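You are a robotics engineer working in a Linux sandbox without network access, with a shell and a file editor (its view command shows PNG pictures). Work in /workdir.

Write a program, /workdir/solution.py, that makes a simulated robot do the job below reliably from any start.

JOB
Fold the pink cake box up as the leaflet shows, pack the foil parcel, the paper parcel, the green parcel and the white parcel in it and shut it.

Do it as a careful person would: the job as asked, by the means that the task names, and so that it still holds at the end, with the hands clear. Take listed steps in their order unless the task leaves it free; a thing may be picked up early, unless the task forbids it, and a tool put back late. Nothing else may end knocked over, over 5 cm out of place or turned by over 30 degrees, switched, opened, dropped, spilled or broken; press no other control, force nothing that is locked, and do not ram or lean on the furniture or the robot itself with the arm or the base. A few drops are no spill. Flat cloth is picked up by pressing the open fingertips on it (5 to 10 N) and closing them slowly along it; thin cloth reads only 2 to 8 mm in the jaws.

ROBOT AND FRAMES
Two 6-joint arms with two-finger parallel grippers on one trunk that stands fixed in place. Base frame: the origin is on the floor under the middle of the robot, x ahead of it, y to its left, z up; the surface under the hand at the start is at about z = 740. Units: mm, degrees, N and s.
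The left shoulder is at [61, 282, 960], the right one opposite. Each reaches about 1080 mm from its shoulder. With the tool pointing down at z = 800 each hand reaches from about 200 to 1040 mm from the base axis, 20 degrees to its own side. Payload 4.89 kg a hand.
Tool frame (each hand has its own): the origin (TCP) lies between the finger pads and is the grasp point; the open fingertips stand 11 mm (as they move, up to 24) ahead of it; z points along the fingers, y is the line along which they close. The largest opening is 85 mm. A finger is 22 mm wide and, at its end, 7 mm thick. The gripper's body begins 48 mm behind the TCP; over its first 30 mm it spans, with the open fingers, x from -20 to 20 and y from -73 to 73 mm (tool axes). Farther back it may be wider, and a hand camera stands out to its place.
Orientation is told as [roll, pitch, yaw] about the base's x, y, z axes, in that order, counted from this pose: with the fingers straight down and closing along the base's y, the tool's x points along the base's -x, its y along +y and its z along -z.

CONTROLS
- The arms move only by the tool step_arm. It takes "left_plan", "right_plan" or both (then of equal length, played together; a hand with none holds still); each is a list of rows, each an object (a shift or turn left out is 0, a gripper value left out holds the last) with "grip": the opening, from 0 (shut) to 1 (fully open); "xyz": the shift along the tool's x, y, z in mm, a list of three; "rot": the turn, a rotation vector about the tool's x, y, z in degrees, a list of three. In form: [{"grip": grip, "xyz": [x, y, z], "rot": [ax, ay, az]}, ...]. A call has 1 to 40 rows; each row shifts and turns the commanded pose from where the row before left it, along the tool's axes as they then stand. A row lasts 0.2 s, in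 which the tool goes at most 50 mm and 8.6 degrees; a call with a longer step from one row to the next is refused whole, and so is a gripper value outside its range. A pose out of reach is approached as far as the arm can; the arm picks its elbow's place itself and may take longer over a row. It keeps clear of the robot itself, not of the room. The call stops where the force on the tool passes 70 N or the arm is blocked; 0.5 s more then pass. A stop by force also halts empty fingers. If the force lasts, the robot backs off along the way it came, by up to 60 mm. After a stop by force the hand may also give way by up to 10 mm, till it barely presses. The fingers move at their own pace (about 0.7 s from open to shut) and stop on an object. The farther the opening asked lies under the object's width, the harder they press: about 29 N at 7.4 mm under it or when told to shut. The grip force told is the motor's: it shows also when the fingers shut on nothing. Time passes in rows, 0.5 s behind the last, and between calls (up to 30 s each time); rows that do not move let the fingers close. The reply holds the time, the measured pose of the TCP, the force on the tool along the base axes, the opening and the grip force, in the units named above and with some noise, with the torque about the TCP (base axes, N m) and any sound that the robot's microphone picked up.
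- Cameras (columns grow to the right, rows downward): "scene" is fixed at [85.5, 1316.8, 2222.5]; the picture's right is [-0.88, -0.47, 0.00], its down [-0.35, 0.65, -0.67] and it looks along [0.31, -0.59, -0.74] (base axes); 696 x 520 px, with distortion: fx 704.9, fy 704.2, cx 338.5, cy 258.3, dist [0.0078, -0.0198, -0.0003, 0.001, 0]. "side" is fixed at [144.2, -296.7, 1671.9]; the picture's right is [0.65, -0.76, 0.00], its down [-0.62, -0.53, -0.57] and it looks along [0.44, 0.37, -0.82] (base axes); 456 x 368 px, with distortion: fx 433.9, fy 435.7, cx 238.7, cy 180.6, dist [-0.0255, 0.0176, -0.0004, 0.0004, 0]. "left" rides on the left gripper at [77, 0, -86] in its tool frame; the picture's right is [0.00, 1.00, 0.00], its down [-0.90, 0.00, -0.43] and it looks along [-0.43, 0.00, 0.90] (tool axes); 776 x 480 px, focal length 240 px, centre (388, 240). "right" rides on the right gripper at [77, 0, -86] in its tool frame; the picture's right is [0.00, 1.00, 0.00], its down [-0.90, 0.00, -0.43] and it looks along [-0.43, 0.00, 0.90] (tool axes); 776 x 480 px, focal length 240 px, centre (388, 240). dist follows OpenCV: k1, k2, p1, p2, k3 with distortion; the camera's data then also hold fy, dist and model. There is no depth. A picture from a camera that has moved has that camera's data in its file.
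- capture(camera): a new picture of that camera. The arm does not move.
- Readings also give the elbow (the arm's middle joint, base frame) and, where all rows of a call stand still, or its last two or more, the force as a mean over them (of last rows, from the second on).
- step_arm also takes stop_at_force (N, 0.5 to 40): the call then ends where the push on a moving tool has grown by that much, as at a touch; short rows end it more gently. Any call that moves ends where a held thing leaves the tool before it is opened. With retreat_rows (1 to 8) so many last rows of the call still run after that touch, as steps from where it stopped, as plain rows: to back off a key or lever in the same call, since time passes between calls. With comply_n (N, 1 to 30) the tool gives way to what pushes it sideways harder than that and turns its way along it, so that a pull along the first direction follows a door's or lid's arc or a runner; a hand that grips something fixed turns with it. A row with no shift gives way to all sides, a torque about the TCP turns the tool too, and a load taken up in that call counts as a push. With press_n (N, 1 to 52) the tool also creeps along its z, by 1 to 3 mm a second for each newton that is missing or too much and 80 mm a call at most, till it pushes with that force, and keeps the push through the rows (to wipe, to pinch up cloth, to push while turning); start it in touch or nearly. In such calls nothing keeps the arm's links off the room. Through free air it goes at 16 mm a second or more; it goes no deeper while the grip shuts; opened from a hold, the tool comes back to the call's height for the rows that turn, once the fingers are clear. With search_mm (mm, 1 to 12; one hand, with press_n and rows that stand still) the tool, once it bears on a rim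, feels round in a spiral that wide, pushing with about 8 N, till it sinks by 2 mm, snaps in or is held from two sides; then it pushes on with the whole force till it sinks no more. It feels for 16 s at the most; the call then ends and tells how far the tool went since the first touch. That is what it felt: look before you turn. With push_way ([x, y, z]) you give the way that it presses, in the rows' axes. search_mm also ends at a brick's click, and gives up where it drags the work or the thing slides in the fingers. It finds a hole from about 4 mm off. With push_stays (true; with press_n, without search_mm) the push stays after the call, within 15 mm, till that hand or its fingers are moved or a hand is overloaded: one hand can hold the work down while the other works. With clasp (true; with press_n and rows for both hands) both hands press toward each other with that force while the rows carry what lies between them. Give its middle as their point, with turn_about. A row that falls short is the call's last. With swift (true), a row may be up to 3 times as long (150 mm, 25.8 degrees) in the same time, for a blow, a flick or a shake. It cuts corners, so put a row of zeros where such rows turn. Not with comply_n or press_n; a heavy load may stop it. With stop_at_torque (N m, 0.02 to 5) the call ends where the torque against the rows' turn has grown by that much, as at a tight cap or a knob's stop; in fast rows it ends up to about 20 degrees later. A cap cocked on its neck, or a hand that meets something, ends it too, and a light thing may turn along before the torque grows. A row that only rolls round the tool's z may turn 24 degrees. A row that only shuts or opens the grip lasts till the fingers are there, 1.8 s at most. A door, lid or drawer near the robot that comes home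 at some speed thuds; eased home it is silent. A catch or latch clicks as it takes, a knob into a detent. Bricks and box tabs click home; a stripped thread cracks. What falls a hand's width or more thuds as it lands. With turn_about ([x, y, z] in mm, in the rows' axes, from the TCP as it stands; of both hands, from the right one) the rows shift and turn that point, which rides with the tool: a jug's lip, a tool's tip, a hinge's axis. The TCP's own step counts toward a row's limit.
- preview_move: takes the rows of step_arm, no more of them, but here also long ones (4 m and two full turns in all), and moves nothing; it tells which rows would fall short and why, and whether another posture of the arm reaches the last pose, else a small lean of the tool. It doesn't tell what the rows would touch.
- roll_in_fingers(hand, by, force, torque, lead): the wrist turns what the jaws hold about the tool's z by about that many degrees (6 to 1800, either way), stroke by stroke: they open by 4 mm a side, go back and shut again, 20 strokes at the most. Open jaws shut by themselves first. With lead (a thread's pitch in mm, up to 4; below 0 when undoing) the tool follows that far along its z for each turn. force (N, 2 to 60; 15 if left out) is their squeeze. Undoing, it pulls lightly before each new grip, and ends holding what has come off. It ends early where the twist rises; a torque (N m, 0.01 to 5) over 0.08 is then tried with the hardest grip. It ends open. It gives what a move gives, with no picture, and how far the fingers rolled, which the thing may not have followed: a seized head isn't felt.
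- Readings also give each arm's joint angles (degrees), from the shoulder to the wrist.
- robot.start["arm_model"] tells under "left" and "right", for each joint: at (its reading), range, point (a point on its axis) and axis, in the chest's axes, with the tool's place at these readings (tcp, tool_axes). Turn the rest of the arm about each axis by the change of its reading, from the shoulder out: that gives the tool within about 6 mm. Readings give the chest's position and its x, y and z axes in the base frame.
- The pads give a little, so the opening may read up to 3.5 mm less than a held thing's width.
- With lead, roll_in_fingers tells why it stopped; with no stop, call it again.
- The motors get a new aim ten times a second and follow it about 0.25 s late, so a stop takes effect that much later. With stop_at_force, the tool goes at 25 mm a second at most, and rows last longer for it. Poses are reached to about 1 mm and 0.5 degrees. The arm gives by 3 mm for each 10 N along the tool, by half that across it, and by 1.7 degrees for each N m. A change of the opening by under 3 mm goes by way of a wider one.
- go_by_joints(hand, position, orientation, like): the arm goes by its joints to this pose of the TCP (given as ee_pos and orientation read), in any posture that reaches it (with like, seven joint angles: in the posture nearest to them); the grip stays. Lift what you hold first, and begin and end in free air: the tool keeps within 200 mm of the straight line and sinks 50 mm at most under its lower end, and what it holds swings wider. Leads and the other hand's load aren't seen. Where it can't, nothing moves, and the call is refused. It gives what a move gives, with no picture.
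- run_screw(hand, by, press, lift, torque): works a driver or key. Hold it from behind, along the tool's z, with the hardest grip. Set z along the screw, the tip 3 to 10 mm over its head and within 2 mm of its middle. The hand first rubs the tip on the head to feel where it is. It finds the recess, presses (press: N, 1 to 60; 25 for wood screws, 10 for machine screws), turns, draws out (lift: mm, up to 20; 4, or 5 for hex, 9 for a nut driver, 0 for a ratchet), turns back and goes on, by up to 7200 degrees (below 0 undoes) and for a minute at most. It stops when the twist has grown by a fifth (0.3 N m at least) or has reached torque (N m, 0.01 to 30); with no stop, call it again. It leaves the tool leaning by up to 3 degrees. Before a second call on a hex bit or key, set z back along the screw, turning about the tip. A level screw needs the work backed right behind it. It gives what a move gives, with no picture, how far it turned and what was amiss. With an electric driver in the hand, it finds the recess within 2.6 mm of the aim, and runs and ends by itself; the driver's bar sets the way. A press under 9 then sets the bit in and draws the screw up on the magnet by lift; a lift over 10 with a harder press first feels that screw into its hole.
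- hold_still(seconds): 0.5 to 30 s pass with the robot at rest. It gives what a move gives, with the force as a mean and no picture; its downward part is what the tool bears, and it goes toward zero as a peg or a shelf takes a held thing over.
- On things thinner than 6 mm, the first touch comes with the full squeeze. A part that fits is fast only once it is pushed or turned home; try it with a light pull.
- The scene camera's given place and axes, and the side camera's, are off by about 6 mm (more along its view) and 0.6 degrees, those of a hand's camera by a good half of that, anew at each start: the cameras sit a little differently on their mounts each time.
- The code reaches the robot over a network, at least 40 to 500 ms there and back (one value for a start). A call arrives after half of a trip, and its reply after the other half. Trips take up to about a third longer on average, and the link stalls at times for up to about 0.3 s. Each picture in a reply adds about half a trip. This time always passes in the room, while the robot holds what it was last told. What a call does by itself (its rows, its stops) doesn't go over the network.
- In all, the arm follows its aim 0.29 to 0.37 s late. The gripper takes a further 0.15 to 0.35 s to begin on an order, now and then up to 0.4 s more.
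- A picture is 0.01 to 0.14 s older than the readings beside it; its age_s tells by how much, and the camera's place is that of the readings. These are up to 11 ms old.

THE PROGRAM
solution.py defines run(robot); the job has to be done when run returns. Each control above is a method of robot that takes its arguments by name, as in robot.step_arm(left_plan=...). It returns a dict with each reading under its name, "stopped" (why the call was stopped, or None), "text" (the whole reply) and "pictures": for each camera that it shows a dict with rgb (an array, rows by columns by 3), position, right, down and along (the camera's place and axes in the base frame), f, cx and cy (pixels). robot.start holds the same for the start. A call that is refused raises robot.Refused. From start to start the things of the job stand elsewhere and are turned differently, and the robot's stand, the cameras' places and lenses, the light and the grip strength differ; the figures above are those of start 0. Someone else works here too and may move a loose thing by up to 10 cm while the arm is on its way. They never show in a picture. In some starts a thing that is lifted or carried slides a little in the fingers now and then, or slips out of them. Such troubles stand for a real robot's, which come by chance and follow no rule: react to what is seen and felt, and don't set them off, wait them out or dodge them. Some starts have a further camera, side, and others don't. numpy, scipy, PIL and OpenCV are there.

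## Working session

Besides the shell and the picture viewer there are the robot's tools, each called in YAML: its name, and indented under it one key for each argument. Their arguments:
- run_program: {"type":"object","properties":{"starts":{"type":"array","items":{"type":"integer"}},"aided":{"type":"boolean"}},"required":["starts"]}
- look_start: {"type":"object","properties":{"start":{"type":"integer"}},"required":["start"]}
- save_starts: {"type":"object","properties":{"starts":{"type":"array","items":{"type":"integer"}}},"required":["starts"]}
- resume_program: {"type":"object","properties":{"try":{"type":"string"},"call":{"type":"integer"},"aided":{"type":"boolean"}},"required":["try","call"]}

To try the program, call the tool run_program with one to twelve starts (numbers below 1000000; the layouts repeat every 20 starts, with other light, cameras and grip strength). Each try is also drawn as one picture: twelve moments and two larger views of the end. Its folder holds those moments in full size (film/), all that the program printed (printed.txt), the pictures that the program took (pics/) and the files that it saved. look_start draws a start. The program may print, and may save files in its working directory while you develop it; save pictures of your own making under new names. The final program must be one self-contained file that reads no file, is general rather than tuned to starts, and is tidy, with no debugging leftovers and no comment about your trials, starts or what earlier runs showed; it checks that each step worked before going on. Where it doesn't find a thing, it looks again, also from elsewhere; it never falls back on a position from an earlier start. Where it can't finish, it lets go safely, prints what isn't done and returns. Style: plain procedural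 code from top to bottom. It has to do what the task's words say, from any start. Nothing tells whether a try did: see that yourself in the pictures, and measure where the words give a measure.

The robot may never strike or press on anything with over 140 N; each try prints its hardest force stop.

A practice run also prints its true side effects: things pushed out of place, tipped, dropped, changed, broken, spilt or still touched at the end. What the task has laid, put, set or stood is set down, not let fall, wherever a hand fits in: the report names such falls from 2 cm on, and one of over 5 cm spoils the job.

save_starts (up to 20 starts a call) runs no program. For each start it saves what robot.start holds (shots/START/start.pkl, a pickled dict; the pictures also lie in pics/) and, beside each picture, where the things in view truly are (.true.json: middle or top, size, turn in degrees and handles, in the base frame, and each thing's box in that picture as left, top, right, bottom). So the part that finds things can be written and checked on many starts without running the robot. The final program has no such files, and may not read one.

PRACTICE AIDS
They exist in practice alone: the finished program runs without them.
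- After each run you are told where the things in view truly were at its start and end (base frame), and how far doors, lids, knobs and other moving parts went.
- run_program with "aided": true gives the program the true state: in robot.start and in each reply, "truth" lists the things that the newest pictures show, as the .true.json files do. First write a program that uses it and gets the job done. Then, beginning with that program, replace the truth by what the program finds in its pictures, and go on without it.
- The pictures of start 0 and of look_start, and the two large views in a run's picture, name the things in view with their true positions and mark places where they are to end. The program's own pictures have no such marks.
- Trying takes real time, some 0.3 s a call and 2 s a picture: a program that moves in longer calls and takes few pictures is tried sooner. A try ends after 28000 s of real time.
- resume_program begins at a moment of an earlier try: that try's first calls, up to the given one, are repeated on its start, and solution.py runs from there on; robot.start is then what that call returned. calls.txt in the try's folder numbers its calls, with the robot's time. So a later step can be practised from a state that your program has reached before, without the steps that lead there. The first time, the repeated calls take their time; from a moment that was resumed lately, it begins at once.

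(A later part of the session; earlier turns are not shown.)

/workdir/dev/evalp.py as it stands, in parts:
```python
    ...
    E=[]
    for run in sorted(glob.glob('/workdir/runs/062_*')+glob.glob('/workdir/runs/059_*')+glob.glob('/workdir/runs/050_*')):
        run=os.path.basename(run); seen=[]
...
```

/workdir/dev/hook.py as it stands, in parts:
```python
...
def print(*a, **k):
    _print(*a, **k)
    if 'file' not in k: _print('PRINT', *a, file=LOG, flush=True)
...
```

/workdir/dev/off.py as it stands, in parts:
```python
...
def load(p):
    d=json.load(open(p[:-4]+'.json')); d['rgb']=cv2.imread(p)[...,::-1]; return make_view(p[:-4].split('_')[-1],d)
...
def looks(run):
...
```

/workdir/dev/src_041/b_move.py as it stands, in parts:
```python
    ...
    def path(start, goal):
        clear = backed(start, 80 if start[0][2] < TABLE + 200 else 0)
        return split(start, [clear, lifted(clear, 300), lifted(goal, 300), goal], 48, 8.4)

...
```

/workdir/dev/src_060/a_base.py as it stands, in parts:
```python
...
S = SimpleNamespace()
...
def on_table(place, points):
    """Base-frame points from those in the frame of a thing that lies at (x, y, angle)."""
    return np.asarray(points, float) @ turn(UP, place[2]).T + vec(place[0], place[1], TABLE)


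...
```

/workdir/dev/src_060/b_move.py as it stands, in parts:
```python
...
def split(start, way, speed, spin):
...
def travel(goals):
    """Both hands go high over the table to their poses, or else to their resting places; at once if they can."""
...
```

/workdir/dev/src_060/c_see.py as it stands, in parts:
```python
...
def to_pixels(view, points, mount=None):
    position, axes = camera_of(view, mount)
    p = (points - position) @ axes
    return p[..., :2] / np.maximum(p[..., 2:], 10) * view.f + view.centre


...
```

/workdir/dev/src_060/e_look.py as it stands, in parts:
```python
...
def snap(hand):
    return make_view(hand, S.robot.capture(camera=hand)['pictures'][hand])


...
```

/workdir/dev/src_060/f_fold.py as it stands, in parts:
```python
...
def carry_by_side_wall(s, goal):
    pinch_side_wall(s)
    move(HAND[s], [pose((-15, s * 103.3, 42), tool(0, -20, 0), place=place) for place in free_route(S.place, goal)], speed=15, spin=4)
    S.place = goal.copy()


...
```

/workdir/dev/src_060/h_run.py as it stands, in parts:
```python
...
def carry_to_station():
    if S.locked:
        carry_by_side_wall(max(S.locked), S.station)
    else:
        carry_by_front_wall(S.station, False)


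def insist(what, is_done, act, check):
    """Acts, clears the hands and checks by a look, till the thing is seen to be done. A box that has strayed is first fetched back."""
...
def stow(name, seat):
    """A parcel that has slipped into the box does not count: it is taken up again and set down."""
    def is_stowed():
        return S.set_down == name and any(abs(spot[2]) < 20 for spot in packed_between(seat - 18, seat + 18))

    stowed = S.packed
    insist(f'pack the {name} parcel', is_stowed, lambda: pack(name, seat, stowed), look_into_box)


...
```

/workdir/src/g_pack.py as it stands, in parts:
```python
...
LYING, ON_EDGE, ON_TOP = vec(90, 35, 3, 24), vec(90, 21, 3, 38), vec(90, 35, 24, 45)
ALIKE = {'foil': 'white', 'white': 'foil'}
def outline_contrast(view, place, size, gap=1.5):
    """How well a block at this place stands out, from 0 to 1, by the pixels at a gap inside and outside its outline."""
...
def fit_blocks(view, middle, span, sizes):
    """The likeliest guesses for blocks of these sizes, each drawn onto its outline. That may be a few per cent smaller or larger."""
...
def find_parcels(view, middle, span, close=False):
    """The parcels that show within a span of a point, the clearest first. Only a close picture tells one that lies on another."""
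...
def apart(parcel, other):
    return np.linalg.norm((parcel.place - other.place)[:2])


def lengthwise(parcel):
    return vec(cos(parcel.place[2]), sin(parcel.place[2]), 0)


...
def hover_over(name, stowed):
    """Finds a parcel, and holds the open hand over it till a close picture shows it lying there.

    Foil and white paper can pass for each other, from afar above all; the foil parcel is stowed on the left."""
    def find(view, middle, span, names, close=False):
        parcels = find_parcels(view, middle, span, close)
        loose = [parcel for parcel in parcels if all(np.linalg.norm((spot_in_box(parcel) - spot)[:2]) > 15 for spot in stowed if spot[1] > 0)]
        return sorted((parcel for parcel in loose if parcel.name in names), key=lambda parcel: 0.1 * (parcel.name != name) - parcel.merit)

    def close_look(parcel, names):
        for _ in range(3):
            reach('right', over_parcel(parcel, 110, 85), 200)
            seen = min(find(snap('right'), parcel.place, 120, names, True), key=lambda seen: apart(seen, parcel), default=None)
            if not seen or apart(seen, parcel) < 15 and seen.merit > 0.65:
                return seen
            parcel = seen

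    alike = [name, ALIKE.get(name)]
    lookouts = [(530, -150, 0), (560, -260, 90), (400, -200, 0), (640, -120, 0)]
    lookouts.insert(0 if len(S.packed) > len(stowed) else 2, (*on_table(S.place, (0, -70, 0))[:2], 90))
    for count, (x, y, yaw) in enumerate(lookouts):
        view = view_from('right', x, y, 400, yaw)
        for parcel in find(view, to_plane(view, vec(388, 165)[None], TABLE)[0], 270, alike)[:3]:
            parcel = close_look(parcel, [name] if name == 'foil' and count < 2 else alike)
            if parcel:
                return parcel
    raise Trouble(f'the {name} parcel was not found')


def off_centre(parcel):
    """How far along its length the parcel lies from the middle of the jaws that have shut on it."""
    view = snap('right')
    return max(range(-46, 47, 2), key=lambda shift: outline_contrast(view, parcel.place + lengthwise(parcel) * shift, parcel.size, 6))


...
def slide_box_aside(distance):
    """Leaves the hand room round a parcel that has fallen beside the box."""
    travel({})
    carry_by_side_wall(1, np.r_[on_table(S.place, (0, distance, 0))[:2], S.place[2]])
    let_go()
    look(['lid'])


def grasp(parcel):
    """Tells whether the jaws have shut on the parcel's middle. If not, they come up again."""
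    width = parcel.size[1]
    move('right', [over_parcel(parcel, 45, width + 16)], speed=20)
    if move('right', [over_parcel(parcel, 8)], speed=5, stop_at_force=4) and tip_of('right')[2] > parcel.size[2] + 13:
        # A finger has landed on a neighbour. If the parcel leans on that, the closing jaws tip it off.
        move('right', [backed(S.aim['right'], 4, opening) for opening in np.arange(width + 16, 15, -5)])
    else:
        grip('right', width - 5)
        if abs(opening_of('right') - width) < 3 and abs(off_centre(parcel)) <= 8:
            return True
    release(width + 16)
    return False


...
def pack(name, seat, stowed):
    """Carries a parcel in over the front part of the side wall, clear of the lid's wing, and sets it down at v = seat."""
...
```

```bash
cd /workdir; cat > dev/oc.py <<'EOF'
# collects the pictures taken by off_centre (a capture right after a grip) and the pose-derived parcel
exec(open('/workdir/dev/off.py').read())
import re
out=[]
for run in sorted(glob.glob('/workdir/runs/06[2]_*')):
    name=run.split('/')[-1]
    L=looks(name)
    caps=[int(l.split()[0]) for l in open(run+'/calls.txt') if 'capture' in l]
    files=[p for p in sorted(glob.glob(run+'/pics/*.png'),key=lambda p:int(p.split('/')[-1].split('_')[0])) if '/000' not in p]
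    used={n for l in L for n,c in l['pics']}
    for n,f in zip(caps,files):
        if n not in used:
            prev=[l for l in L if l['name']=='parcels' and l['call']<n][-1]
            out.append((name,n,f,prev))
print(len(out))
pickle.dump(out,open('/tmp/oc.pkl','wb'))
for o in out: print(o[0],o[1],o[2].split('/')[-1],end=' | ')
EOF
python3 dev/oc.py
```

```text
96
062_start100 335 388_right.png | 062_start100 356 410_right.png | 062_start100 375 429_right.png | 062_start100 413 469_right.png | 062_start100 446 503_right.png | 062_start100 480 538_right.png | 062_start100 526 585_right.png | 062_start100 571 632_right.png | 062_start101 329 379_right.png | 062_start101 367 419_right.png | 062_start101 420 474_right.png | 062_start101 441 495_right.png | 062_start101 475 531_right.png | 062_start102 349 401_right.png | 062_start102 370 423_right.png | 062_start102 389 443_right.png | 062_start102 408 462_right.png | 062_start102 446 502_right.png | 062_start102 479 536_right.png | 062_start102 537 596_right.png | 062_start103 329 379_right.png | 062_start103 350 401_right.png | 062_start103 369 420_right.png | 062_start103 407 460_right.png | 062_start103 426 479_right.png | 062_start103 447 501_right.png | 062_start103 481 536_right.png | 062_start104 331 381_right.png | 062_start104 369 421_right.png | 062_start104 388 440_right.png | 062_start104 436 490_right.png | 062_start104 532 589_right.png | 062_start104 578 636_right.png | 062_start104 611 670_right.png | 062_start104 645 705_right.png | 062_start104 699 760_right.png | 062_start104 744 806_right.png | 062_start105 327 378_right.png | 062_start105 369 421_right.png | 062_start105 407 461_right.png | 062_start105 434 489_right.png | 062_start105 455 510_right.png | 062_start105 474 530_right.png | 062_start106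 331 380_right.png | 062_start106 352 402_right.png | 062_start106 390 441_right.png | 062_start106 411 463_right.png | 062_start106 430 483_right.png | 062_start106 458 512_right.png | 062_start106 491 546_right.png | 062_start107 326 376_right.png | 062_start107 347 398_right.png | 062_start107 364 415_right.png | 062_start107 383 435_right.png | 062_start107 410 463_right.png | 062_start107 430 483_right.png | 062_start107 449 503_right.png | 062_start107 468 523_right.png | 062_start107 501 557_right.png | 062_start107 539 596_right.png | 062_start107 572 630_right.png | 062_start107 591 649_right.png | 062_start107 625 684_right.png | 062_start107 670 730_right.png | 062_start110 327 380_right.png | 062_start110 382 437_right.png | 062_start110 401 457_right.png | 062_start110 420 476_right.png | 062_start110 458 516_right.png | 062_start110 477 535_right.png | 062_start110 496 555_right.png | 062_start110 552 612_right.png | 062_start110 577 638_right.png | 062_start110 610 672_right.png | 062_start112 329 381_right.png | 062_start112 367 421_right.png | 062_start112 386 440_right.png | 062_start112 405 460_right.png | 062_start112 424 479_right.png | 062_start112 445 501_right.png | 062_start112 464 521_right.png | 062_start174 329 382_right.png | 062_start174 367 422_right.png | 062_start174 386 441_right.png | 062_start174 469 527_right.png | 062_start174 514 574_right.png | 062_start174 535 596_right.png | 062_start174 554 615_right.png | 062_start178 326 379_right.png | 062_start178 347 401_right.png | 062_start178 383 438_right.png | 062_start178 404 460_right.png | 062_start178 438 495_right.png | 062_start178 472 531_right.png | 062_start178 522 582_right.png | 062_start178 572 634_right.png | 
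```

```bash
cd /workdir; cat > dev/oc2.py <<'EOF'
exec(open('/workdir/dev/off.py').read())
out=pickle.load(open('/tmp/oc.pkl','rb'))
R=[]
for name,n,f,prev in out:
    S.mount=prev['mount']
    v=load(f); d=json.load(open(f[:-4]+'.json'))
    # the TCP from the camera
    along=np.array(d['along']); down=np.array(d['down']); 
    tz=0.9*along-0.43*down; tx=-0.43*along-0.9*down
    tcp=np.array(d['position'])-77*tx+86*tz
    F=find_parcels(load(prev['files'][0]),*prev['args'],True)
    p=min(F,key=lambda p:np.linalg.norm(p.place[:2]-tcp[:2]))
    T={k:t for k,t in prev['T'].items() if 'parcel' in k}
    k=min(T,key=lambda k:np.linalg.norm(np.array(T[k]['centre'][:2])-tcp[:2])); t=T[k]
    shifts=np.arange(-46,47,2)
    c=np.array([outline_contrast(v,p.place+lengthwise(p)*s,p.size,6) for s in shifts])
    R.append((name,n,f,k,p,t,c,tcp))
    near=c[abs(shifts)<=8].max()
    print(name[4:],n,k[:5],p.name,'z%.0f'%(t['centre'][2]-740),'tilt',t.get('tilt'),'true off %.0f'%((np.array(t['centre'])-tcp)@lengthwise(p)),'best',shifts[c.argmax()],'%.2f near %.2f'%(c.max(),near), '<<<<' if abs(shifts[c.argmax()])>8 else '')
pickle.dump(R,open('/tmp/oc2.pkl','wb'))
EOF
time python3 dev/oc2.py
```

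```text
start100 335 foil  foil z14 tilt 0 true off 4 best -2 0.67 near 0.67 
start100 356 foil  foil z20 tilt 12 true off -6 best -2 0.43 near 0.43 
start100 375 foil  foil z20 tilt 12 true off -3 best 2 0.42 near 0.42 
start100 413 foil  foil z10 tilt 0 true off 0 best 4 0.39 near 0.39 
start100 446 paper paper z14 tilt 0 true off 2 best -2 0.72 near 0.72 
start100 480 paper paper z10 tilt 0 true off -1 best 2 0.43 near 0.43 
start100 526 paper paper z10 tilt 0 true off -1 best 2 0.42 near 0.42 
start100 571 green green z14 tilt 0 true off 3 best -4 0.54 near 0.54 
start101 329 foil  foil z14 tilt 0 true off -2 best 4 0.64 near 0.64 
start101 367 foil  foil z10 tilt 0 true off -1 best -2 0.42 near 0.42 
start101 420 white white z14 tilt 0 true off 2 best 0 0.62 near 0.62 
start101 441 paper paper z14 tilt 0 true off -0 best 2 0.66 near 0.66 
start101 475 paper paper z10 tilt 0 true off -0 best -2 0.42 near 0.42 
start102 349 foil  foil z14 tilt 0 true off -1 best -2 0.47 near 0.47 
start102 370 foil  foil z10 tilt 0 true off -4 best 28 0.40 near 0.37 <<<<
start102 389 foil  foil z10 tilt 0 true off -3 best 2 0.48 near 0.48 
start102 408 foil  foil z10 tilt 0 true off -4 best 2 0.49 near 0.49 
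start102 446 foil  foil z10 tilt 0 true off -4 best 10 0.40 near 0.40 <<<<
start102 479 paper paper z14 tilt 0 true off -0 best 0 0.55 near 0.55 
start102 537 paper paper z10 tilt 0 true off 2 best -2 0.37 near 0.37 
start103 329 foil  foil z14 tilt 0 true off -1 best -2 0.66 near 0.66 
start103 350 foil  foil z10 tilt 0 true off -1 best 10 0.44 near 0.41 <<<<
start103 369 foil  foil z10 tilt 0 true off -0 best 10 0.41 near 0.40 <<<<
start103 407 foil  foil z10 tilt 0 true off 1 best 28 0.39 near 0.39 <<<<
start103 426 foil  foil z10 tilt 0 true off 1 best 28 0.38 near 0.38 <<<<
start103 447 paper paper z14 tilt 0 true off 1 best -2 0.63 near 0.63 
start103 481 paper paper z10 tilt 0 true off 1 best 2 0.37 near 0.37 
start104 331 foil  foil z14 tilt 0 true off -2 best 2 0.67 near 0.67 
start104 369 foil  foil z10 tilt 0 true off -6 best 28 0.41 near 0.36 <<<<
start104 388 foil  foil z10 tilt 0 true off -5 best 28 0.40 near 0.38 <<<<
start104 436 foil  foil z10 tilt 0 true off -5 best 10 0.38 near 0.35 <<<<
start104 532 white white z14 tilt 0 true off -1 best 0 0.62 near 0.62 
start104 578 white white z10 tilt 0 true off -4 best 4 0.42 near 0.42 
start104 611 paper paper z14 tilt 0 true off -1 best 0 0.72 near 0.72 
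start104 645 paper paper z10 tilt 0 true off 0 best 2 0.45 near 0.45 
start104 699 paper paper z10 tilt 180 true off 1 best 4 0.48 near 0.48 
start104 744 green green z14 tilt 0 true off -2 best 0 0.55 near 0.55 
start105 327 foil  foil z14 tilt 0 true off 0 best 2 0.73 near 0.73 
start105 369 foil  foil z14 tilt 0 true off -1 best 0 0.67 near 0.67 
start105 407 foil  foil z10 tilt 0 true off -0 best 4 0.44 near 0.44 
start105 434 white white z14 tilt 0 true off -2 best 0 0.61 near 0.61 
start105 455 paper paper z14 tilt 0 true off -0 best 6 0.60 near 0.60 
start105 474 paper paper z10 tilt 0 true off 2 best -2 0.39 near 0.39 
start106 331 foil  foil z14 tilt 0 true off 3 best -2 0.70 near 0.70 
start106 352 foil  foil z10 tilt 0 true off -3 best 10 0.35 near 0.34 <<<<
start106 390 foil  foil z10 tilt 180 true off -3 best 4 0.38 near 0.38 
start106 411 paper paper z14 tilt 0 true off 2 best -2 0.54 near 0.54 
start106 430 paper paper z10 tilt 0 true off -1 best -2 0.41 near 0.41 
start106 458 paper paper z12 tilt 0 true off -1 best 6 0.44 near 0.44 
start106 491 green green z14 tilt 0 true off -1 best -4 0.56 near 0.56 
start107 326 foil  foil z14 tilt 0 true off -1 best 2 0.69 near 0.69 
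start107 347 foil  foil z20 tilt 6 true off -3 best 14 0.60 near 0.55 <<<<
start107 364 foil  foil z20 tilt 6 true off -3 best 14 0.59 near 0.56 <<<<
start107 383 foil  foil z20 tilt 6 true off -4 best 14 0.61 near 0.57 <<<<
start107 410 foil  foil z19 tilt 11 true off -3 best 16 0.42 near 0.39 <<<<
start107 430 foil  foil z19 tilt 11 true off -4 best 16 0.44 near 0.42 <<<<
start107 449 foil  foil z19 tilt 10 true off -3 best 16 0.44 near 0.42 <<<<
start107 468 foil  foil z19 tilt 10 true off -2 best 16 0.46 near 0.45 <<<<
start107 501 foil  foil z16 tilt 7 true off -3 best 8 0.50 near 0.50 
start107 539 foil  foil z10 tilt 0 true off 1 best 4 0.46 near 0.46 
start107 572 paper paper z14 tilt 0 true off 1 best -2 0.59 near 0.59 
start107 591 paper paper z20 tilt 6 true off -0 best 2 0.50 near 0.50 
start107 625 paper paper z10 tilt 0 true off 1 best -2 0.41 near 0.41 
start107 670 green green z14 tilt 0 true off 3 best 4 0.52 near 0.52 
start110 327 foil  foil z14 tilt 0 true off 1 best -2 0.71 near 0.71 
start110 382 foil  foil z10 tilt 0 true off 2 best 10 0.45 near 0.44 <<<<
start110 401 foil  foil z10 tilt 0 true off 1 best 10 0.46 near 0.44 <<<<
start110 420 foil  foil z10 tilt 0 true off 0 best 12 0.45 near 0.43 <<<<
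start110 458 foil  foil z10 tilt 180 true off 1 best 10 0.41 near 0.40 <<<<
start110 477 foil  foil z10 tilt 180 true off 0 best 10 0.39 near 0.38 <<<<
start110 496 foil  foil z10 tilt 180 true off 1 best 0 0.42 near 0.42 
start110 552 foil  foil z10 tilt 180 true off 2 best 10 0.39 near 0.38 <<<<
start110 577 foil  foil z10 tilt 180 true off 2 best 10 0.39 near 0.38 <<<<
start110 610 paper paper z14 tilt 0 true off -1 best -2 0.62 near 0.62 
start112 329 foil  foil z14 tilt 0 true off -0 best 2 0.78 near 0.78 
start112 367 foil  foil z10 tilt 0 true off -3 best 26 0.40 near 0.37 <<<<
start112 386 foil  foil z10 tilt 0 true off -1 best 28 0.47 near 0.45 <<<<
start112 405 foil  foil z10 tilt 0 true off -0 best 4 0.44 near 0.44 
start112 424 foil  foil z12 tilt 180 true off -1 best 2 0.41 near 0.41 
start112 445 paper paper z14 tilt 0 true off -2 best 2 0.61 near 0.61 
start112 464 paper paper z10 tilt 0 true off 1 best -2 0.41 near 0.41 
start174 329 foil  foil z14 tilt 0 true off -3 best 2 0.68 near 0.68 
start174 367 foil  foil z10 tilt 0 true off -3 best 10 0.40 near 0.38 <<<<
start174 386 foil  foil z10 tilt 0 true off -2 best 10 0.40 near 0.39 <<<<
start174 469 foil  foil z10 tilt 0 true off -2 best 4 0.41 near 0.41 
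start174 514 white white z14 tilt 0 true off -1 best 0 0.66 near 0.66 
start174 535 paper paper z14 tilt 0 true off -1 best 2 0.64 near 0.64 
start174 554 paper paper z10 tilt 0 true off -2 best -2 0.40 near 0.40 
start178 326 foil  foil z14 tilt 0 true off -1 best 2 0.62 near 0.62 
start178 347 foil  foil z10 tilt 0 true off -0 best 4 0.49 near 0.49 
start178 383 white white z14 tilt 0 true off 1 best 2 0.59 near 0.59 
start178 404 paper paper z14 tilt 0 true off 1 best 2 0.66 near 0.66 
start178 438 paper paper z10 tilt 0 true off 0 best -2 0.36 near 0.36 
start178 472 paper paper z10 tilt 0 true off 1 best -2 0.36 near 0.36 
start178 522 paper paper z10 tilt 0 true off 2 best 2 0.37 near 0.37 
start178 572 paper paper z10 tilt 0 true off 1 best 2 0.38 near 0.38 
real	1m22.023s
user	1m20.570s
sys	0m0.236s
```

```bash
cd /workdir; cat > dev/oc3.py <<'EOF'
exec(open('/workdir/dev/off.py').read())
R=pickle.load(open('/tmp/oc2.pkl','rb'))
shifts=np.arange(-46,47,2)
for kind in ('tray','other'):
  for s0 in (0,-16,16,-24,24,-36,36):
    r=np.array([c[abs(shifts-s0)<=8].max()/c.max() for name,n,f,k,p,t,c,tcp in R if (abs(t['centre'][2]-754)<1)==(kind=='tray')])
    print(kind,s0,len(r),np.percentile(r,[0,10,50,90,100]), 'accepted at .87: %.2f'%np.mean(r>0.87))
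import matplotlib; matplotlib.use('Agg')
EOF
python3 dev/oc3.py; python3 - <<'EOF'
import cv2,numpy as np
ims=[cv2.imread(f'/workdir/runs/{r}')[120:420,150:620] for r in ('062_start103/pics/379_right.png','062_start103/pics/401_right.png','062_start103/pics/460_right.png','062_start107/pics/398_right.png')]
cv2.imwrite('/tmp/a.png',np.vstack([np.hstack(ims[:2]),np.hstack(ims[2:])]))
EOF
```

```text
tray 0 34 [1. 1. 1. 1. 1.] accepted at .87: 1.00
tray -16 34 [0.63 0.68 0.75 0.89 0.98] accepted at .87: 0.18
tray 16 34 [0.54 0.66 0.8  0.89 0.93] accepted at .87: 0.21
tray -24 34 [0.53 0.58 0.63 0.84 0.89] accepted at .87: 0.03
tray 24 34 [0.52 0.57 0.7  0.81 0.85] accepted at .87: 0.00
tray -36 34 [0.46 0.53 0.59 0.67 0.72] accepted at .87: 0.00
tray 36 34 [0.47 0.51 0.58 0.67 0.73] accepted at .87: 0.00
other 0 62 [0.89 0.93 1.   1.   1.  ] accepted at .87: 1.00
other -16 62 [0.58 0.73 0.85 0.92 0.95] accepted at .87: 0.40
other 16 62 [0.72 0.76 0.98 1.   1.  ] accepted at .87: 0.74
other -24 62 [0.53 0.56 0.65 0.74 0.82] accepted at .87: 0.00
other 24 62 [0.65 0.69 0.89 1.   1.  ] accepted at .87: 0.56
other -36 62 [0.36 0.41 0.51 0.62 0.75] accepted at .87: 0.00
other 36 62 [0.59 0.69 0.84 0.99 1.  ] accepted at .87: 0.42Traceback (most recent call last):
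  File "/workdir/dev/oc3.py", line 8, in <module>
    import matplotlib; matplotlib.use('Agg')
    ^^^^^^^^^^^^^^^^^
ModuleNotFoundError: No module named 'matplotlib'
```

View /tmp/a.png

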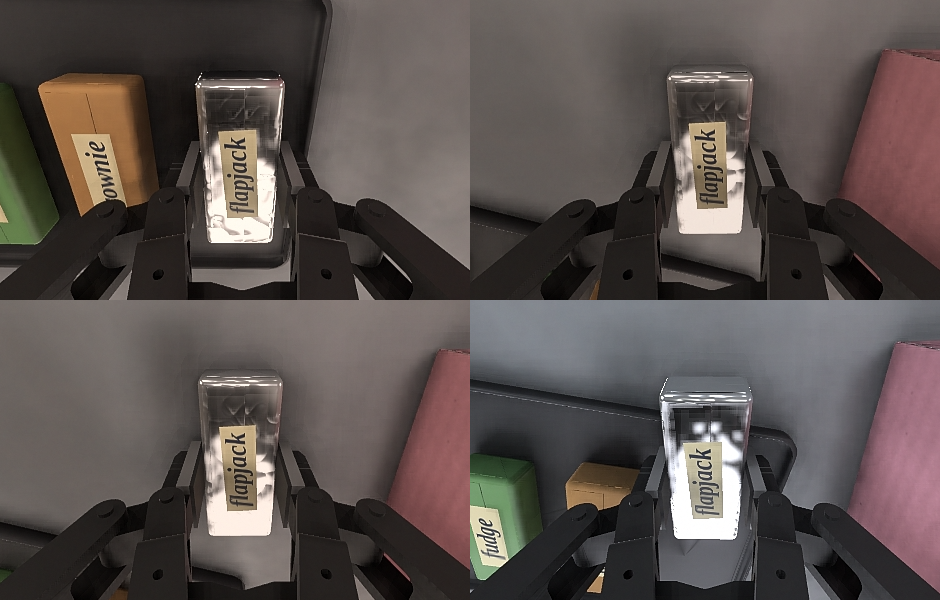

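```bash
cd /workdir; cat > dev/fl.py <<'EOF'
exec(open('/workdir/dev/off.py').read())
import os
crops=[]
for run in sorted(glob.glob('/workdir/runs/062_*')):
    run=os.path.basename(run); seen=set()
    for l in looks(run):
        if l['name']!='parcels': continue
        t=l['T'].get('foil parcel')
        if not t or t.get('tilt',0)<60: continue
        mid,span=l['args']; c=np.array(t['centre']); d=np.linalg.norm(c[:2]-np.array(mid[:2]))
        if d>span*0.9: continue
        d0=json.load(open(l['files'][0][:-4]+'.json'))
        key=(span,tuple((np.array(d0['position'])/15).round()),tuple((c/10).round()))
        if key in seen or len(seen)>4: continue
        seen.add(key); S.mount=l['mount']; v=load(l['files'][0])
        B=fit_blocks(v,mid,span,[LYING,ON_EDGE])
        m=sorted([b for b in B if np.linalg.norm(b.place[:2]-c[:2])<12],key=lambda b:-b.merit)
        print(run[4:],l['call'],span,'tilt',t['tilt'],'d%.0f'%d,[(b.name,'E' if b.size is ON_EDGE else 'L',round(b.merit,2),b.cream is not None) for b in m])
        x,y=to_pixels(v,c).astype(int); im=cv2.imread(l['files'][0]); im=cv2.copyMakeBorder(im,100,100,100,100,cv2.BORDER_CONSTANT); r=80 if span==120 else 45
        cr=cv2.resize(im[y+100-r:y+100+r,x+100-r:x+100+r],(180,180),interpolation=cv2.INTER_CUBIC); cv2.putText(cr,f"{run[9:]}/{l['call']}",(2,12),0,0.45,(0,255,255)); crops.append(cr)
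while len(crops)%7: crops.append(crops[0]*0)
cv2.imwrite('/tmp/a.png',np.vstack([np.hstack(crops[i:i+7]) for i in range(0,len(crops),7)]))
EOF
time python3 dev/fl.py
```

```text
start101 378 110 tilt 90 d78 [('foil', 'E', np.float64(0.75), True)]
start101 380 270 tilt 90 d71 [('foil', 'E', np.float64(0.94), True)]
start101 382 120 tilt 90 d0 [('foil', 'E', np.float64(0.9), True)]
start101 391 120 tilt 90 d2 [('foil', 'E', np.float64(0.89), True)]
start101 456 120 tilt 90 d82 [('foil', 'E', np.float64(0.4), True)]
start105 418 110 tilt 180 d51 [('unknown', 'L', np.float64(0.73), True)]
start105 420 270 tilt 180 d42 [('foil', 'L', np.float64(0.95), True)]
start105 422 120 tilt 180 d2 [('unknown', 'L', np.float64(0.83), True)]
start105 485 110 tilt 180 d43 [('unknown', 'L', np.float64(0.8), True)]
start105 487 270 tilt 180 d35 [('foil', 'L', np.float64(0.95), True)]
start106 365 270 tilt 180 d189 [('foil', 'L', np.float64(0.69), True)]
start106 369 120 tilt 180 d5 [('foil', 'L', np.float64(0.92), True)]
start106 403 110 tilt 180 d36 [('foil', 'L', np.float64(0.95), True)]
start106 443 270 tilt 180 d51 [('foil', 'L', np.float64(0.92), True)]
start106 445 120 tilt 180 d86 []
start110 433 270 tilt 180 d221 [('foil', 'L', np.float64(0.76), True)]
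start110 437 120 tilt 180 d4 [('foil', 'L', np.float64(0.95), True)]
start110 527 270 tilt 180 d215 [('foil', 'L', np.float64(0.68), True)]
start110 531 120 tilt 180 d6 [('foil', 'L', np.float64(0.85), True)]
start110 590 110 tilt 180 d34 [('foil', 'L', np.float64(0.95), True)]
start112 416 110 tilt 180 d45 [('foil', 'L', np.float64(0.83), True)]
start112 418 270 tilt 180 d40 [('foil', 'L', np.float64(0.91), True)]
start112 420 120 tilt 180 d2 [('foil', 'L', np.float64(0.88), True)]
start112 437 110 tilt 180 d37 [('foil', 'L', np.float64(0.87), True)]
start112 456 110 tilt 180 d37 [('foil', 'L', np.float64(0.85), True)]
start174 494 270 tilt 90 d229 [('foil', 'L', np.float64(0.7), True)]
start174 498 120 tilt 90 d2 [('unknown', 'L', np.float64(0.72), True)]
start174 504 270 tilt 90 d108 [('foil', 'E', np.float64(0.86), True)]
start174 550 120 tilt 90 d81 [('foil', 'E', np.float64(0.62), True)]
start174 569 120 tilt 90 d72 [(None, 'E', np.float64(0.29), False)]
start178 358 110 tilt 180 d47 [('foil', 'L', np.float64(0.97), True)]
start178 360 270 tilt 180 d41 [('foil', 'L', np.float64(0.98), True)]
start178 362 120 tilt 180 d0 [('foil', 'L', np.float64(0.97), True)]
start178 449 110 tilt 180 d47 [('foil', 'L', np.float64(0.97), True)]
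start178 453 120 tilt 180 d88 [('foil', 'L', np.float64(0.85), True)]
real	0m23.489s
user	0m24.131s
sys	0m0.501s
```

View /tmp/a.png

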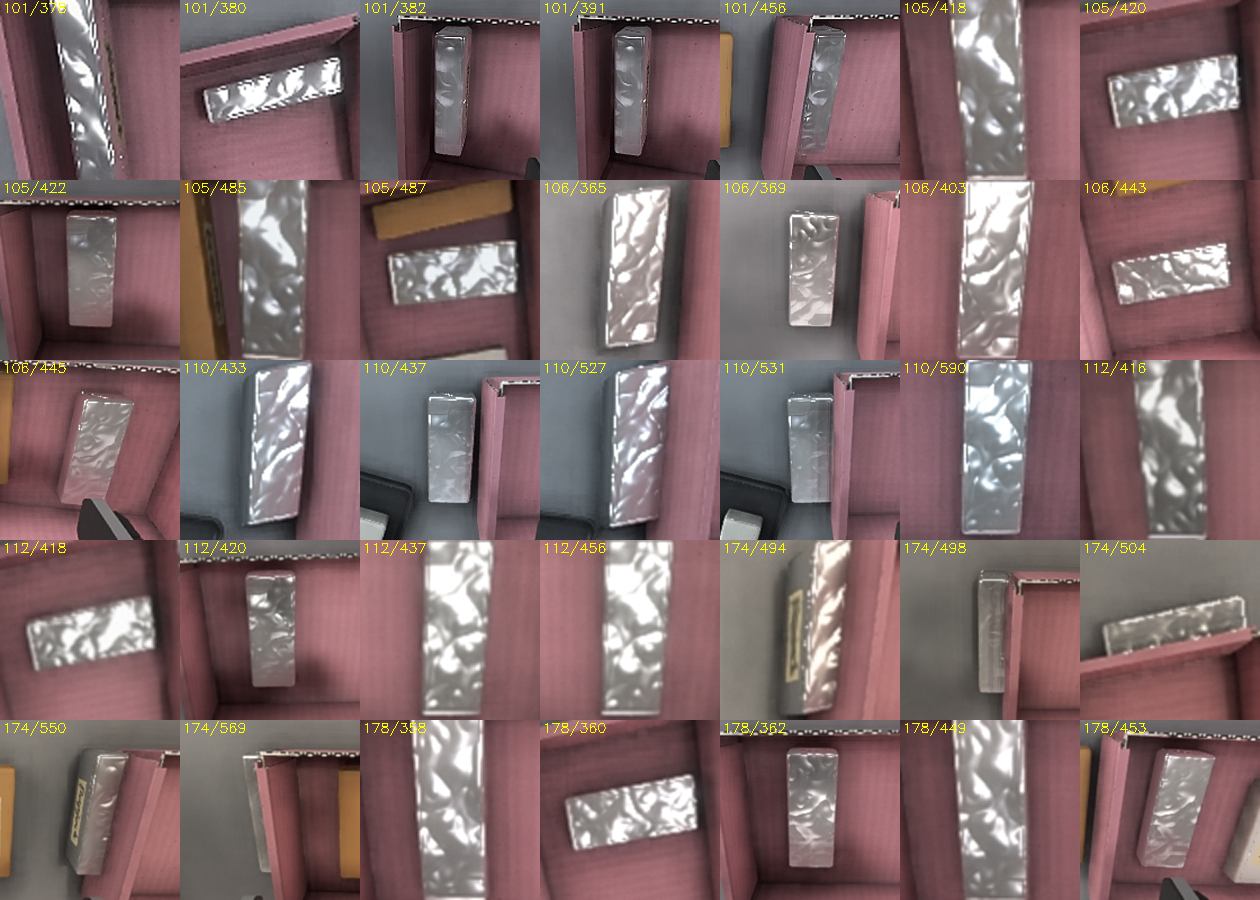

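```bash
cd /workdir; python3 - <<'EOF'
p='src/g_pack.py'; s=open(p).read()
def rep(a,b):
    global s
    assert s.count(a)==1,a
    s=s.replace(a,b)
rep('''    def find(view, middle, span, names, close=False):
        parcels = find_parcels(view, middle, span, close)
''','''    def find(view, middle, span, names, below=None):
        parcels = find_parcels(view, middle, span, close=bool(below))
        for parcel in parcels:
            if below and parcel.name == 'unknown' and apart(parcel, below) < 15:
                parcel.name = below.name
''')
rep('''120, names, True), key=lambda seen: apart(seen, parcel), default=None)
            if not seen or apart(seen, parcel) < 15 and seen.merit > 0.65:''','''120, names, parcel), key=lambda seen: apart(seen, parcel), default=None)
            if not seen or apart(seen, parcel) < 15 and seen.merit > (0.65 if name in ALIKE else 0.55):''')
rep('''def off_centre(parcel):
    """How far along its length the parcel lies from the middle of the jaws that have shut on it."""
    view = snap('right')
    return max(range(-46, 47, 2), key=lambda shift: outline_contrast(view, parcel.place + lengthwise(parcel) * shift, parcel.size, 6))
''','''def is_centred(parcel):
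    """Whether the jaws hold the parcel by its middle: its outline shows no better farther along its length."""
    view, shifts = snap('right'), np.arange(-46, 47, 2)
    contrasts = np.array([outline_contrast(view, parcel.place + lengthwise(parcel) * shift, parcel.size, 6) for shift in shifts])
    return contrasts[abs(shifts) <= 8].max() > contrasts.max() - 0.07
''')
rep("abs(off_centre(parcel)) <= 8","is_centred(parcel)")
rep('''    travel({})
    carry_by_side_wall(1, np.r_[on_table(S.place, (0, distance, 0))[:2], S.place[2]])
''','''    travel({})
    S.station = S.place + (0, distance, 0)
    carry_to_station()
''')
open(p,'w').write(s)
p='src/h_run.py'; s=open(p).read()
rep('''    stowed = S.packed
    insist(f'pack the {name} parcel', is_stowed, lambda: pack(name, seat, stowed), look_into_box)
''','''    stowed, station = S.packed, S.station
    insist(f'pack the {name} parcel', is_stowed, lambda: pack(name, seat, stowed), look_into_box)
    S.station = station
''')
open(p,'w').write(s)
EOF
grep -n -A70 "CASE paper open-127" runs/062_start178/log.txt | cut -c1-200
```

```text
362:CASE paper open-127 doneTrue at [ -11. -130.   10.] yaw0 tilt0
363-#24 call 449 t1971 s1459 pack the paper parcel 1mm0.2 1mm0.2
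364-  act
365-451    parcels green:[1.1 0.4]-0 c0.99 paper:[ 1.9 -3.2]1 c0.86
366-452 r[ -11 -133  120] F[0 0 1] 
367-453    parcels paper:[-0.9  0.3]-0 c0.88 foil:[ 0.5 -0.5]0 c0.79
368-455 l[-15 105  44] F[0 0 1] w41.8 
369-456 l[-15 106  42] F[-1  0  2] w6.8 g30 
370-457 l[-15 174  42] F[0 0 1] w6.8 g30 f[-11  23  13]-2 LWT=85 w[  5 102  12]0 box[446 240 741  11]
371-458 l[-16 103  43] F[0 0 0] w27.6 
372-459 l[-45 103 118] F[0 0 0] w27.6 
373-464 == look [446.2 237.7  11.8] err[-0.1 -2.8  0.6] LID=-30/-30 LWT=90/84 RWT=90/84 RIW=90/96 share0.96 cpu1.1 
374-466    parcels green:[1.2 0.7]0 c0.99 paper:[ 2.2 -3.2]0 c0.81
375-467 r[ -10 -200  121] F[0 0 0] 
376-468    parcels paper:[-0.9 -0.1]-1 c0.87
377-469 r[ -13 -198   47] F[0 0 0] w51.1 
378-470 r[ -14 -198   11] F[1 1 0] w51.1 
379-471 r[ -13 -198    9] F[ 0  0 -1] w35.9 
380-473 r[ -13 -198   45] F[ 0  0 -1] w35.9 p[ -11 -198   47]-1
381-474 r[  2 -37  40] F[0 0 0] w35.9 p[  3 -36  41]0
382-475 r[  4 -36  32] F[1 0 0] w35.9 TOUCH p[  6 -36  34]0
383-476 r[ -14 -198   31] F[ 0  1 -1] w35.9 p[ -12 -198   32]-1
384-477 r[ -13 -198    9] F[0 0 0] w35.9 TOUCH p[ -11 -198   11]-1
385-478 r[ -13 -198   10] F[-1  0 -1] w40.4 
386-479 r[ -14 -198  119] F[0 1 0] w40.4 
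387-PRINT While trying to pack the paper parcel: the parcel came down on something
388-480 r[ -13 -199  199] F[0 0 0] w39.7 
389-485 == look [446.4 237.8  11.7] err[ 0.1 -2.7  0.5] LID=-30/-30 LWT=90/84 RWT=90/84 RIW=90/96 share0.96 cpu1.0 
390-487    parcels foil:[0.7 0.1]1 c0.97 white:[1.1 0.3]-0 c0.85
391-488 l[-16 103  43] F[0 0 0] w42.3 
392-489 l[-15 103  40] F[ 0  0 -1] w7.1 g30 box[447 237 741  12]
393-490 l[-10  28  40] F[0 0 1] w6.5 g29 f[  -9 -121   12]-3 w[  9 -44  12]-2 box[465 164 741  10]
394-491 l[-16 105  42] F[0 1 0] w28.2 LWT=83
395-492 l[-43 105 119] F[ 1 -2  0] w28.2 
396-497 == look [464.9 161.9  10. ] err[-0.1 -2.2  0.3] LID=-29/-30 LWT=90/83 RWT=90/84 RIW=90/96 share0.97 cpu1.4 
397-499    parcels foil:[ 0.5 -0.1]0 c0.97 white:[ 2.3 -0.4]-0 c0.88
398-  act
399-501    parcels green:[1.2 0.4]0 c0.99 paper:[ 2.4 -2.7]-1 c0.82
400-502 r[  -6 -127  120] F[1 0 0] 
401-503    parcels paper:[-0.6 -0.3]-0 c0.91 foil:[-1.1 -1.6]-0 c0.82
402-505 l[-16 105  45] F[-1  0  1] w42.4 
403-506 l[-15 105  43] F[0 0 0] w6.4 g30 LIW=97 p[ -10 -125   10]0
404-507 l[-15 180  43] F[-5  0 13] w6.4 g30 f[-11  30  13]-1 w[  5 110  12]0 box[452 238 741  10]
405-508 l[-16 104  43] F[0 0 0] w28.5 
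406-509 l[-43 104 119] F[0 1 0] w28.5 
407-514 == look [452.4 235.   10.4] err[ 0.3 -3.   0.6] LID=-30/-30 LWT=90/83 RWT=90/84 RIW=90/96 share0.96 cpu1.1 
408-516    parcels green:[0.9 0.5]0 c0.99 paper:[ 1.4 -2.7]1 c0.80
409-517 r[ -13 -201  122] F[0 0 0] 
410-518    parcels paper:[-1.7 -0.2]-0 c0.85
411-519 r[ -14 -199   48] F[0 0 0] w51.3 
412-520 r[ -14 -198   11] F[0 0 1] w51.3 
413-521 r[ -13 -198    8] F[0 0 0] w35.9 
414-523 r[ -13 -198   45] F[0 0 0] w35.9 p[ -12 -198   47]-0
415-524 r[  2 -35  38] F[1 0 1] w35.9 p[  3 -35  41]-0
416-525 r[  2 -35  31] F[1 1 0] w35.9 TOUCH p[  3 -35  33]-0
417-526 r[ -13 -199   30] F[ 0  0 -1] w35.9 p[ -11 -198   32]-0
418-527 r[ -13 -199    8] F[0 0 1] w35.9 TOUCH p[ -11 -198   11]-0
419-528 r[ -13 -199    9] F[-1 -1  0] w40.1 
420-529 r[ -13 -198  120] F[-1  0  0] w40.6 
421-PRINT While trying to pack the paper parcel: the parcel came down on something
422-530 r[ -12 -198  200] F[ 0 -1 -1] w40.6 
423-535 == look [452.2 235.1  10.3] err[ 0.2 -3.   0.6] LID=-30/-30 LWT=90/82 RWT=90/84 RIW=90/96 share0.98 cpu1.2 
424-537    parcels foil:[1.1 0.8]1 c0.97 white:[2.7 0.1]-0 c0.86
425-538 l[-16 104  46] F[ 0  1 -1] w42.4 
426-539 l[-15 104  43] F[0 0 0] w6.8 g30 box[453 236 741  10]
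427-540 l[-15  29  42] F[-2  2  9] w6.8 g30 f[ -12 -119   12]-0 w[  6 -41  12]-0 box[466 163 741  10]
428-541 l[-15 103  43] F[0 0 0] w28.5 
429-542 l[-43 103 118] F[0 0 0] w28.5 
430-547 == look [465.8 160.6  10.1] err[ 0.7 -1.5 -0.2] LID=-29/-30 LWT=90/82 RWT=90/83 RIW=90/96 share0.96 cpu1.2 
431-549    parcels foil:[1.6 0.4]-0 c0.96 white:[2.4 0.5]-0 c0.87
432-  act
```

```bash
cd /workdir; grep -n -A45 "CASE foil open-86" runs/062_start178/log.txt | cut -c1-200; grep -n -A60 "CASE foil open-96" runs/062_start101/log.txt | cut -c1-200
```

```text
290:CASE foil open-86 doneTrue at [-10. -46.  12.] yaw-1 tilt180
291-#21 call 358 t1741 s1224 pack the foil parcel 1mm0.2 1mm0.2
292-  act
293-360    parcels foil:[0.  0.3]0 c0.98
294-361 r[-10 -45 120] F[0 0 1] 
295-362    parcels foil:[-0.7  0.8]-0 c0.97
296-363 r[-11 -47  47] F[ 0  0 -1] w51.4 
297-364 r[-11 -45  20] F[1 0 1] w51.4 TOUCH 
298-365 r[-11 -45  22] F[0 0 0] w35.1 
299-366 r[-11 -45  25] F[-1  0  0] w50.8 
300-367 r[-12 -45 120] F[-1  0 -1] w50.8 
301-369    parcels foil:[ 0.5 -0.2]-0 c0.98
302-370 r[ -9 -45 120] F[-1  0 -1] 
303-371    parcels unknown:at[463.3 103.2   9.8] c0.87
304-373    parcels white:[1.1 0.4]-0 c1.00 paper:[0.7 0.3]0 c0.99 green:[1.2 0.4]0 c0.99
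305-374 r[  93 -334  121] F[0 1 0] 
306-375    parcels paper:[ 1.1 -0.6]0 c0.98 white:[ 0.5 -0.2]0 c0.95 green:[ 2.6 -1.8]0 c0.88
307-377    parcels white:[0.4 0.4]-0 c1.00 paper:[ 0.  -0.4]0 c0.99 green:[0.5 0. ]-0 c0.99
308-378 r[  93 -337  122] F[0 0 0] 
309-379    parcels paper:[ 1.  -0.7]0 c0.98 white:[ 0.2 -1.9]-0 c0.92 green:[ 2.6 -1.9]0 c0.87
310-380 r[  91 -339   46] F[0 0 0] w50.9 
311-381 r[  91 -339   11] F[0 0 0] w50.9 
312-382 r[  91 -339    8] F[-1  0  2] w33.8 
313-384 r[  92 -339   45] F[1 1 0] w33.8 w[  93 -337   51]79
314-385 r[ 1 36 38] F[0 0 0] w33.8 w[ 3 36 44]-0
315-386 r[ 4 35  6] F[0 0 1] w33.8 TOUCH w[ 6 35 12]-0
316-387 r[ 4 35  6] F[1 0 0] w38.2 
317-388 r[  3  37 119] F[ 1  0 -1] w38.2 
318-389 r[  4  37 198] F[0 0 0] w38.2 
319-394 == look [465.3 149.3  11.2] err[ 0.1 -2.5  0.4] LID=-31/-31 RWT=90/84 RIW=90/96 share0.97 cpu1.4 
320-396    parcels foil:[0.6 0.3]0 c0.97 white:[0.4 0.1]0 c0.87
321-STOWED foil
322-#22 call 396 t1850 s1326 drop the paper parcel 1mm0.2 2mm0.2
323-  act
324-398    parcels paper:[0.7 0.3]0 c0.99 green:[1.  0.4]0 c0.99
325-399 r[ -34 -324  122] F[0 0 1] 
326-400    parcels paper:[ 0.  -0.6]-0 c0.99 green:[-0.5 -1.9]-0 c0.79
327-401 r[ -33 -324   47] F[0 0 1] w51.3 
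328-402 r[ -32 -324   10] F[0 0 0] w51.3 
329-403 r[ -32 -324    8] F[0 1 3] w35.8 
330-TAKEN paper
331-405 r[ -32 -325   45] F[ 0 -1 -1] w35.8 p[ -32 -324   52]81
332-406 r[ -12 -247   95] F[1 0 0] w35.8 p[ -12 -248  102]-0
333-407 r[-13 -96  98] F[ 1 -1  1] w47.0 p[ -10 -175   10]-0
334-408 r[-12 -97 178] F[1 1 0] w47.0 
335-413 == look [465.6 149.2  11.2] err[ 0.4 -2.6  0.5] LID=-31/-31 RWT=90/84 RIW=90/96 share0.96 cpu1.2 
308:CASE foil open-96 doneTrue at [-14. -77.  20.] yaw1 tilt90
309-#21 call 378 t1703 s1210 pack the foil parcel 0mm0.1 1mm0.2
310-  act
311-380    parcels foil:[-0.4  0.2]-0 c0.96 EDGE
312-381 r[-15 -71 120] F[0 0 0] 
313-382    parcels foil:[0.6 0.4]-0 c0.89 EDGE
314-383 r[-14 -73  53] F[-4  1 18] w37.5 RIW=88 RWT=92
315-384 r[-13 -73  53] F[1 1 2] w36.8 TOUCH 
316-385 r[-13 -74  54] F[ 0 -1  0] w17.1 
317-386 r[-13 -73  56] F[0 0 0] w37.3 
318-387 r[-13 -73 121] F[1 0 0] w37.3 
319-389    parcels foil:[2.  0.9]-1 c0.96 EDGE
320-390 r[-14 -72 121] F[ 0  0 -1] 
321-391    parcels foil:[-0.6  0.4]-1 c0.88 EDGE
322-392    parcels foil:[-0.5  0.3]-1 c0.89 EDGE
323-394    parcels foil:[2.  0.9]-0 c0.96 EDGE
324-395 r[-13 -72 121] F[ 0 -1  0] 
325-396    parcels foil:[0.7 0.5]-0 c0.89 EDGE
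326-397 r[-13 -73  53] F[-2  0 15] w37.6 
327-398 r[-14 -74  52] F[0 0 0] w37.0 TOUCH box[462 178 741  11]
328-399 r[-13 -74  55] F[0 0 0] w17.7 
329-400 r[-13 -73  56] F[0 0 0] w37.6 
330-401 r[-14 -73 120] F[ 1 -1  0] w37.6 
331-403    parcels foil:[0.1 0.4]-0 c0.96 EDGE
332-404 r[-15 -71 122] F[0 0 0] 
333-405    parcels foil:[-0.4  0.4]-0 c0.66 EDGE
334-406    parcels foil:[0.8 0.4]0 c0.90 EDGE
335-408    parcels unknown:at[464.7  91.3  10. ] c0.77
336-410    parcels white:[ 1.5 -0.2]0 c1.00 paper:[1.1 0.6]-0 c0.99 green:[1.9 0.2]-0 c0.99
337-411 r[  42 -329  121] F[0 0 0] 
338-412    parcels paper:[-0.2 -0. ]-1 c0.98 white:[-0.7 -1.2]0 c0.92 green:[-0.4  1.3]-0 c0.82
339-414    parcels white:[0.3 0.3]-1 c1.00 paper:[0.6 0.4]0 c0.99 green:[ 1.  -2.8]0 c0.96
340-415 r[  41 -327  121] F[0 0 0] 
341-416    parcels white:[-0.7 -1.2]-0 c0.92 green:[-0.1  1.4]-0 c0.82 paper:[-4.5  0.9]-10 c0.59
342-417 r[  40 -330   48] F[-1  0  0] w51.1 
343-418 r[  40 -330   11] F[0 1 0] w51.1 
344-419 r[  40 -330    8] F[0 0 0] w34.1 
345-421 r[  40 -329   45] F[0 0 0] w34.1 w[  40 -328   51]81
346-422 r[ 3 35 39] F[ 0  1 -1] w34.1 w[ 4 35 44]0
347-423 r[ 4 35  6] F[0 1 1] w34.1 TOUCH w[ 6 35 12]0
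348-424 r[ 4 35  7] F[ 1 -1  0] w38.7 
349-425 r[  4  35 118] F[0 0 0] w38.7 
350-426 r[  5  35 198] F[0 0 1] w38.7 
351-431 == look [462.4 176.6  10.9] err[ 0.3 -1.6  0.6] LID=-31/-32 LWT=90/86 RIW=90/86 RW=93/88 share0.98 cpu0.9 
352-433    parcels white:[1.5 1.3]0 c0.78 unknown:at[465.  103.9  11.9] c0.57
353-STOWED foil
354-#22 call 433 t1842 s1340 drop the paper parcel 0mm0.1 1mm0.4
355-  act
356-435    parcels paper:[1.  0.7]0 c0.99 green:[2.  0.3]-0 c0.99
357-436 r[ 165 -335  122] F[ 0 -1  0] 
358-437    parcels paper:[-0.6  0.8]-0 c1.00 green:[ 1.9 -1. ]1 c0.88
359-438 r[ 164 -335   48] F[-1 -1  0] w51.2 
360-439 r[ 163 -335   11] F[0 0 0] w51.2 
361-440 r[ 163 -335    9] F[1 1 0] w36.1 
362-TAKEN paper
363-442 r[ 163 -335   45] F[1 0 0] w36.1 p[ 163 -335   51]83
364-443 r[ -12 -212   96] F[1 1 0] w36.1 p[ -13 -212  101]0
365-444 r[-12 -62  97] F[0 0 0] w47.3 heard: thud p[ -11 -155   10]0
366-445 r[-12 -63 178] F[ 0 -1  0] w47.3 
367-450 == look [462.4 176.7  10.8] err[ 0.4 -1.4  0.5] LID=-31/-32 LWT=90/86 RIW=90/86 RW=93/88 share0.98 cpu1.3 
368-452    parcels white:[1.6 1.3]-0 c0.79 unknown:at[465.3 104.2  10.9] c0.55
```

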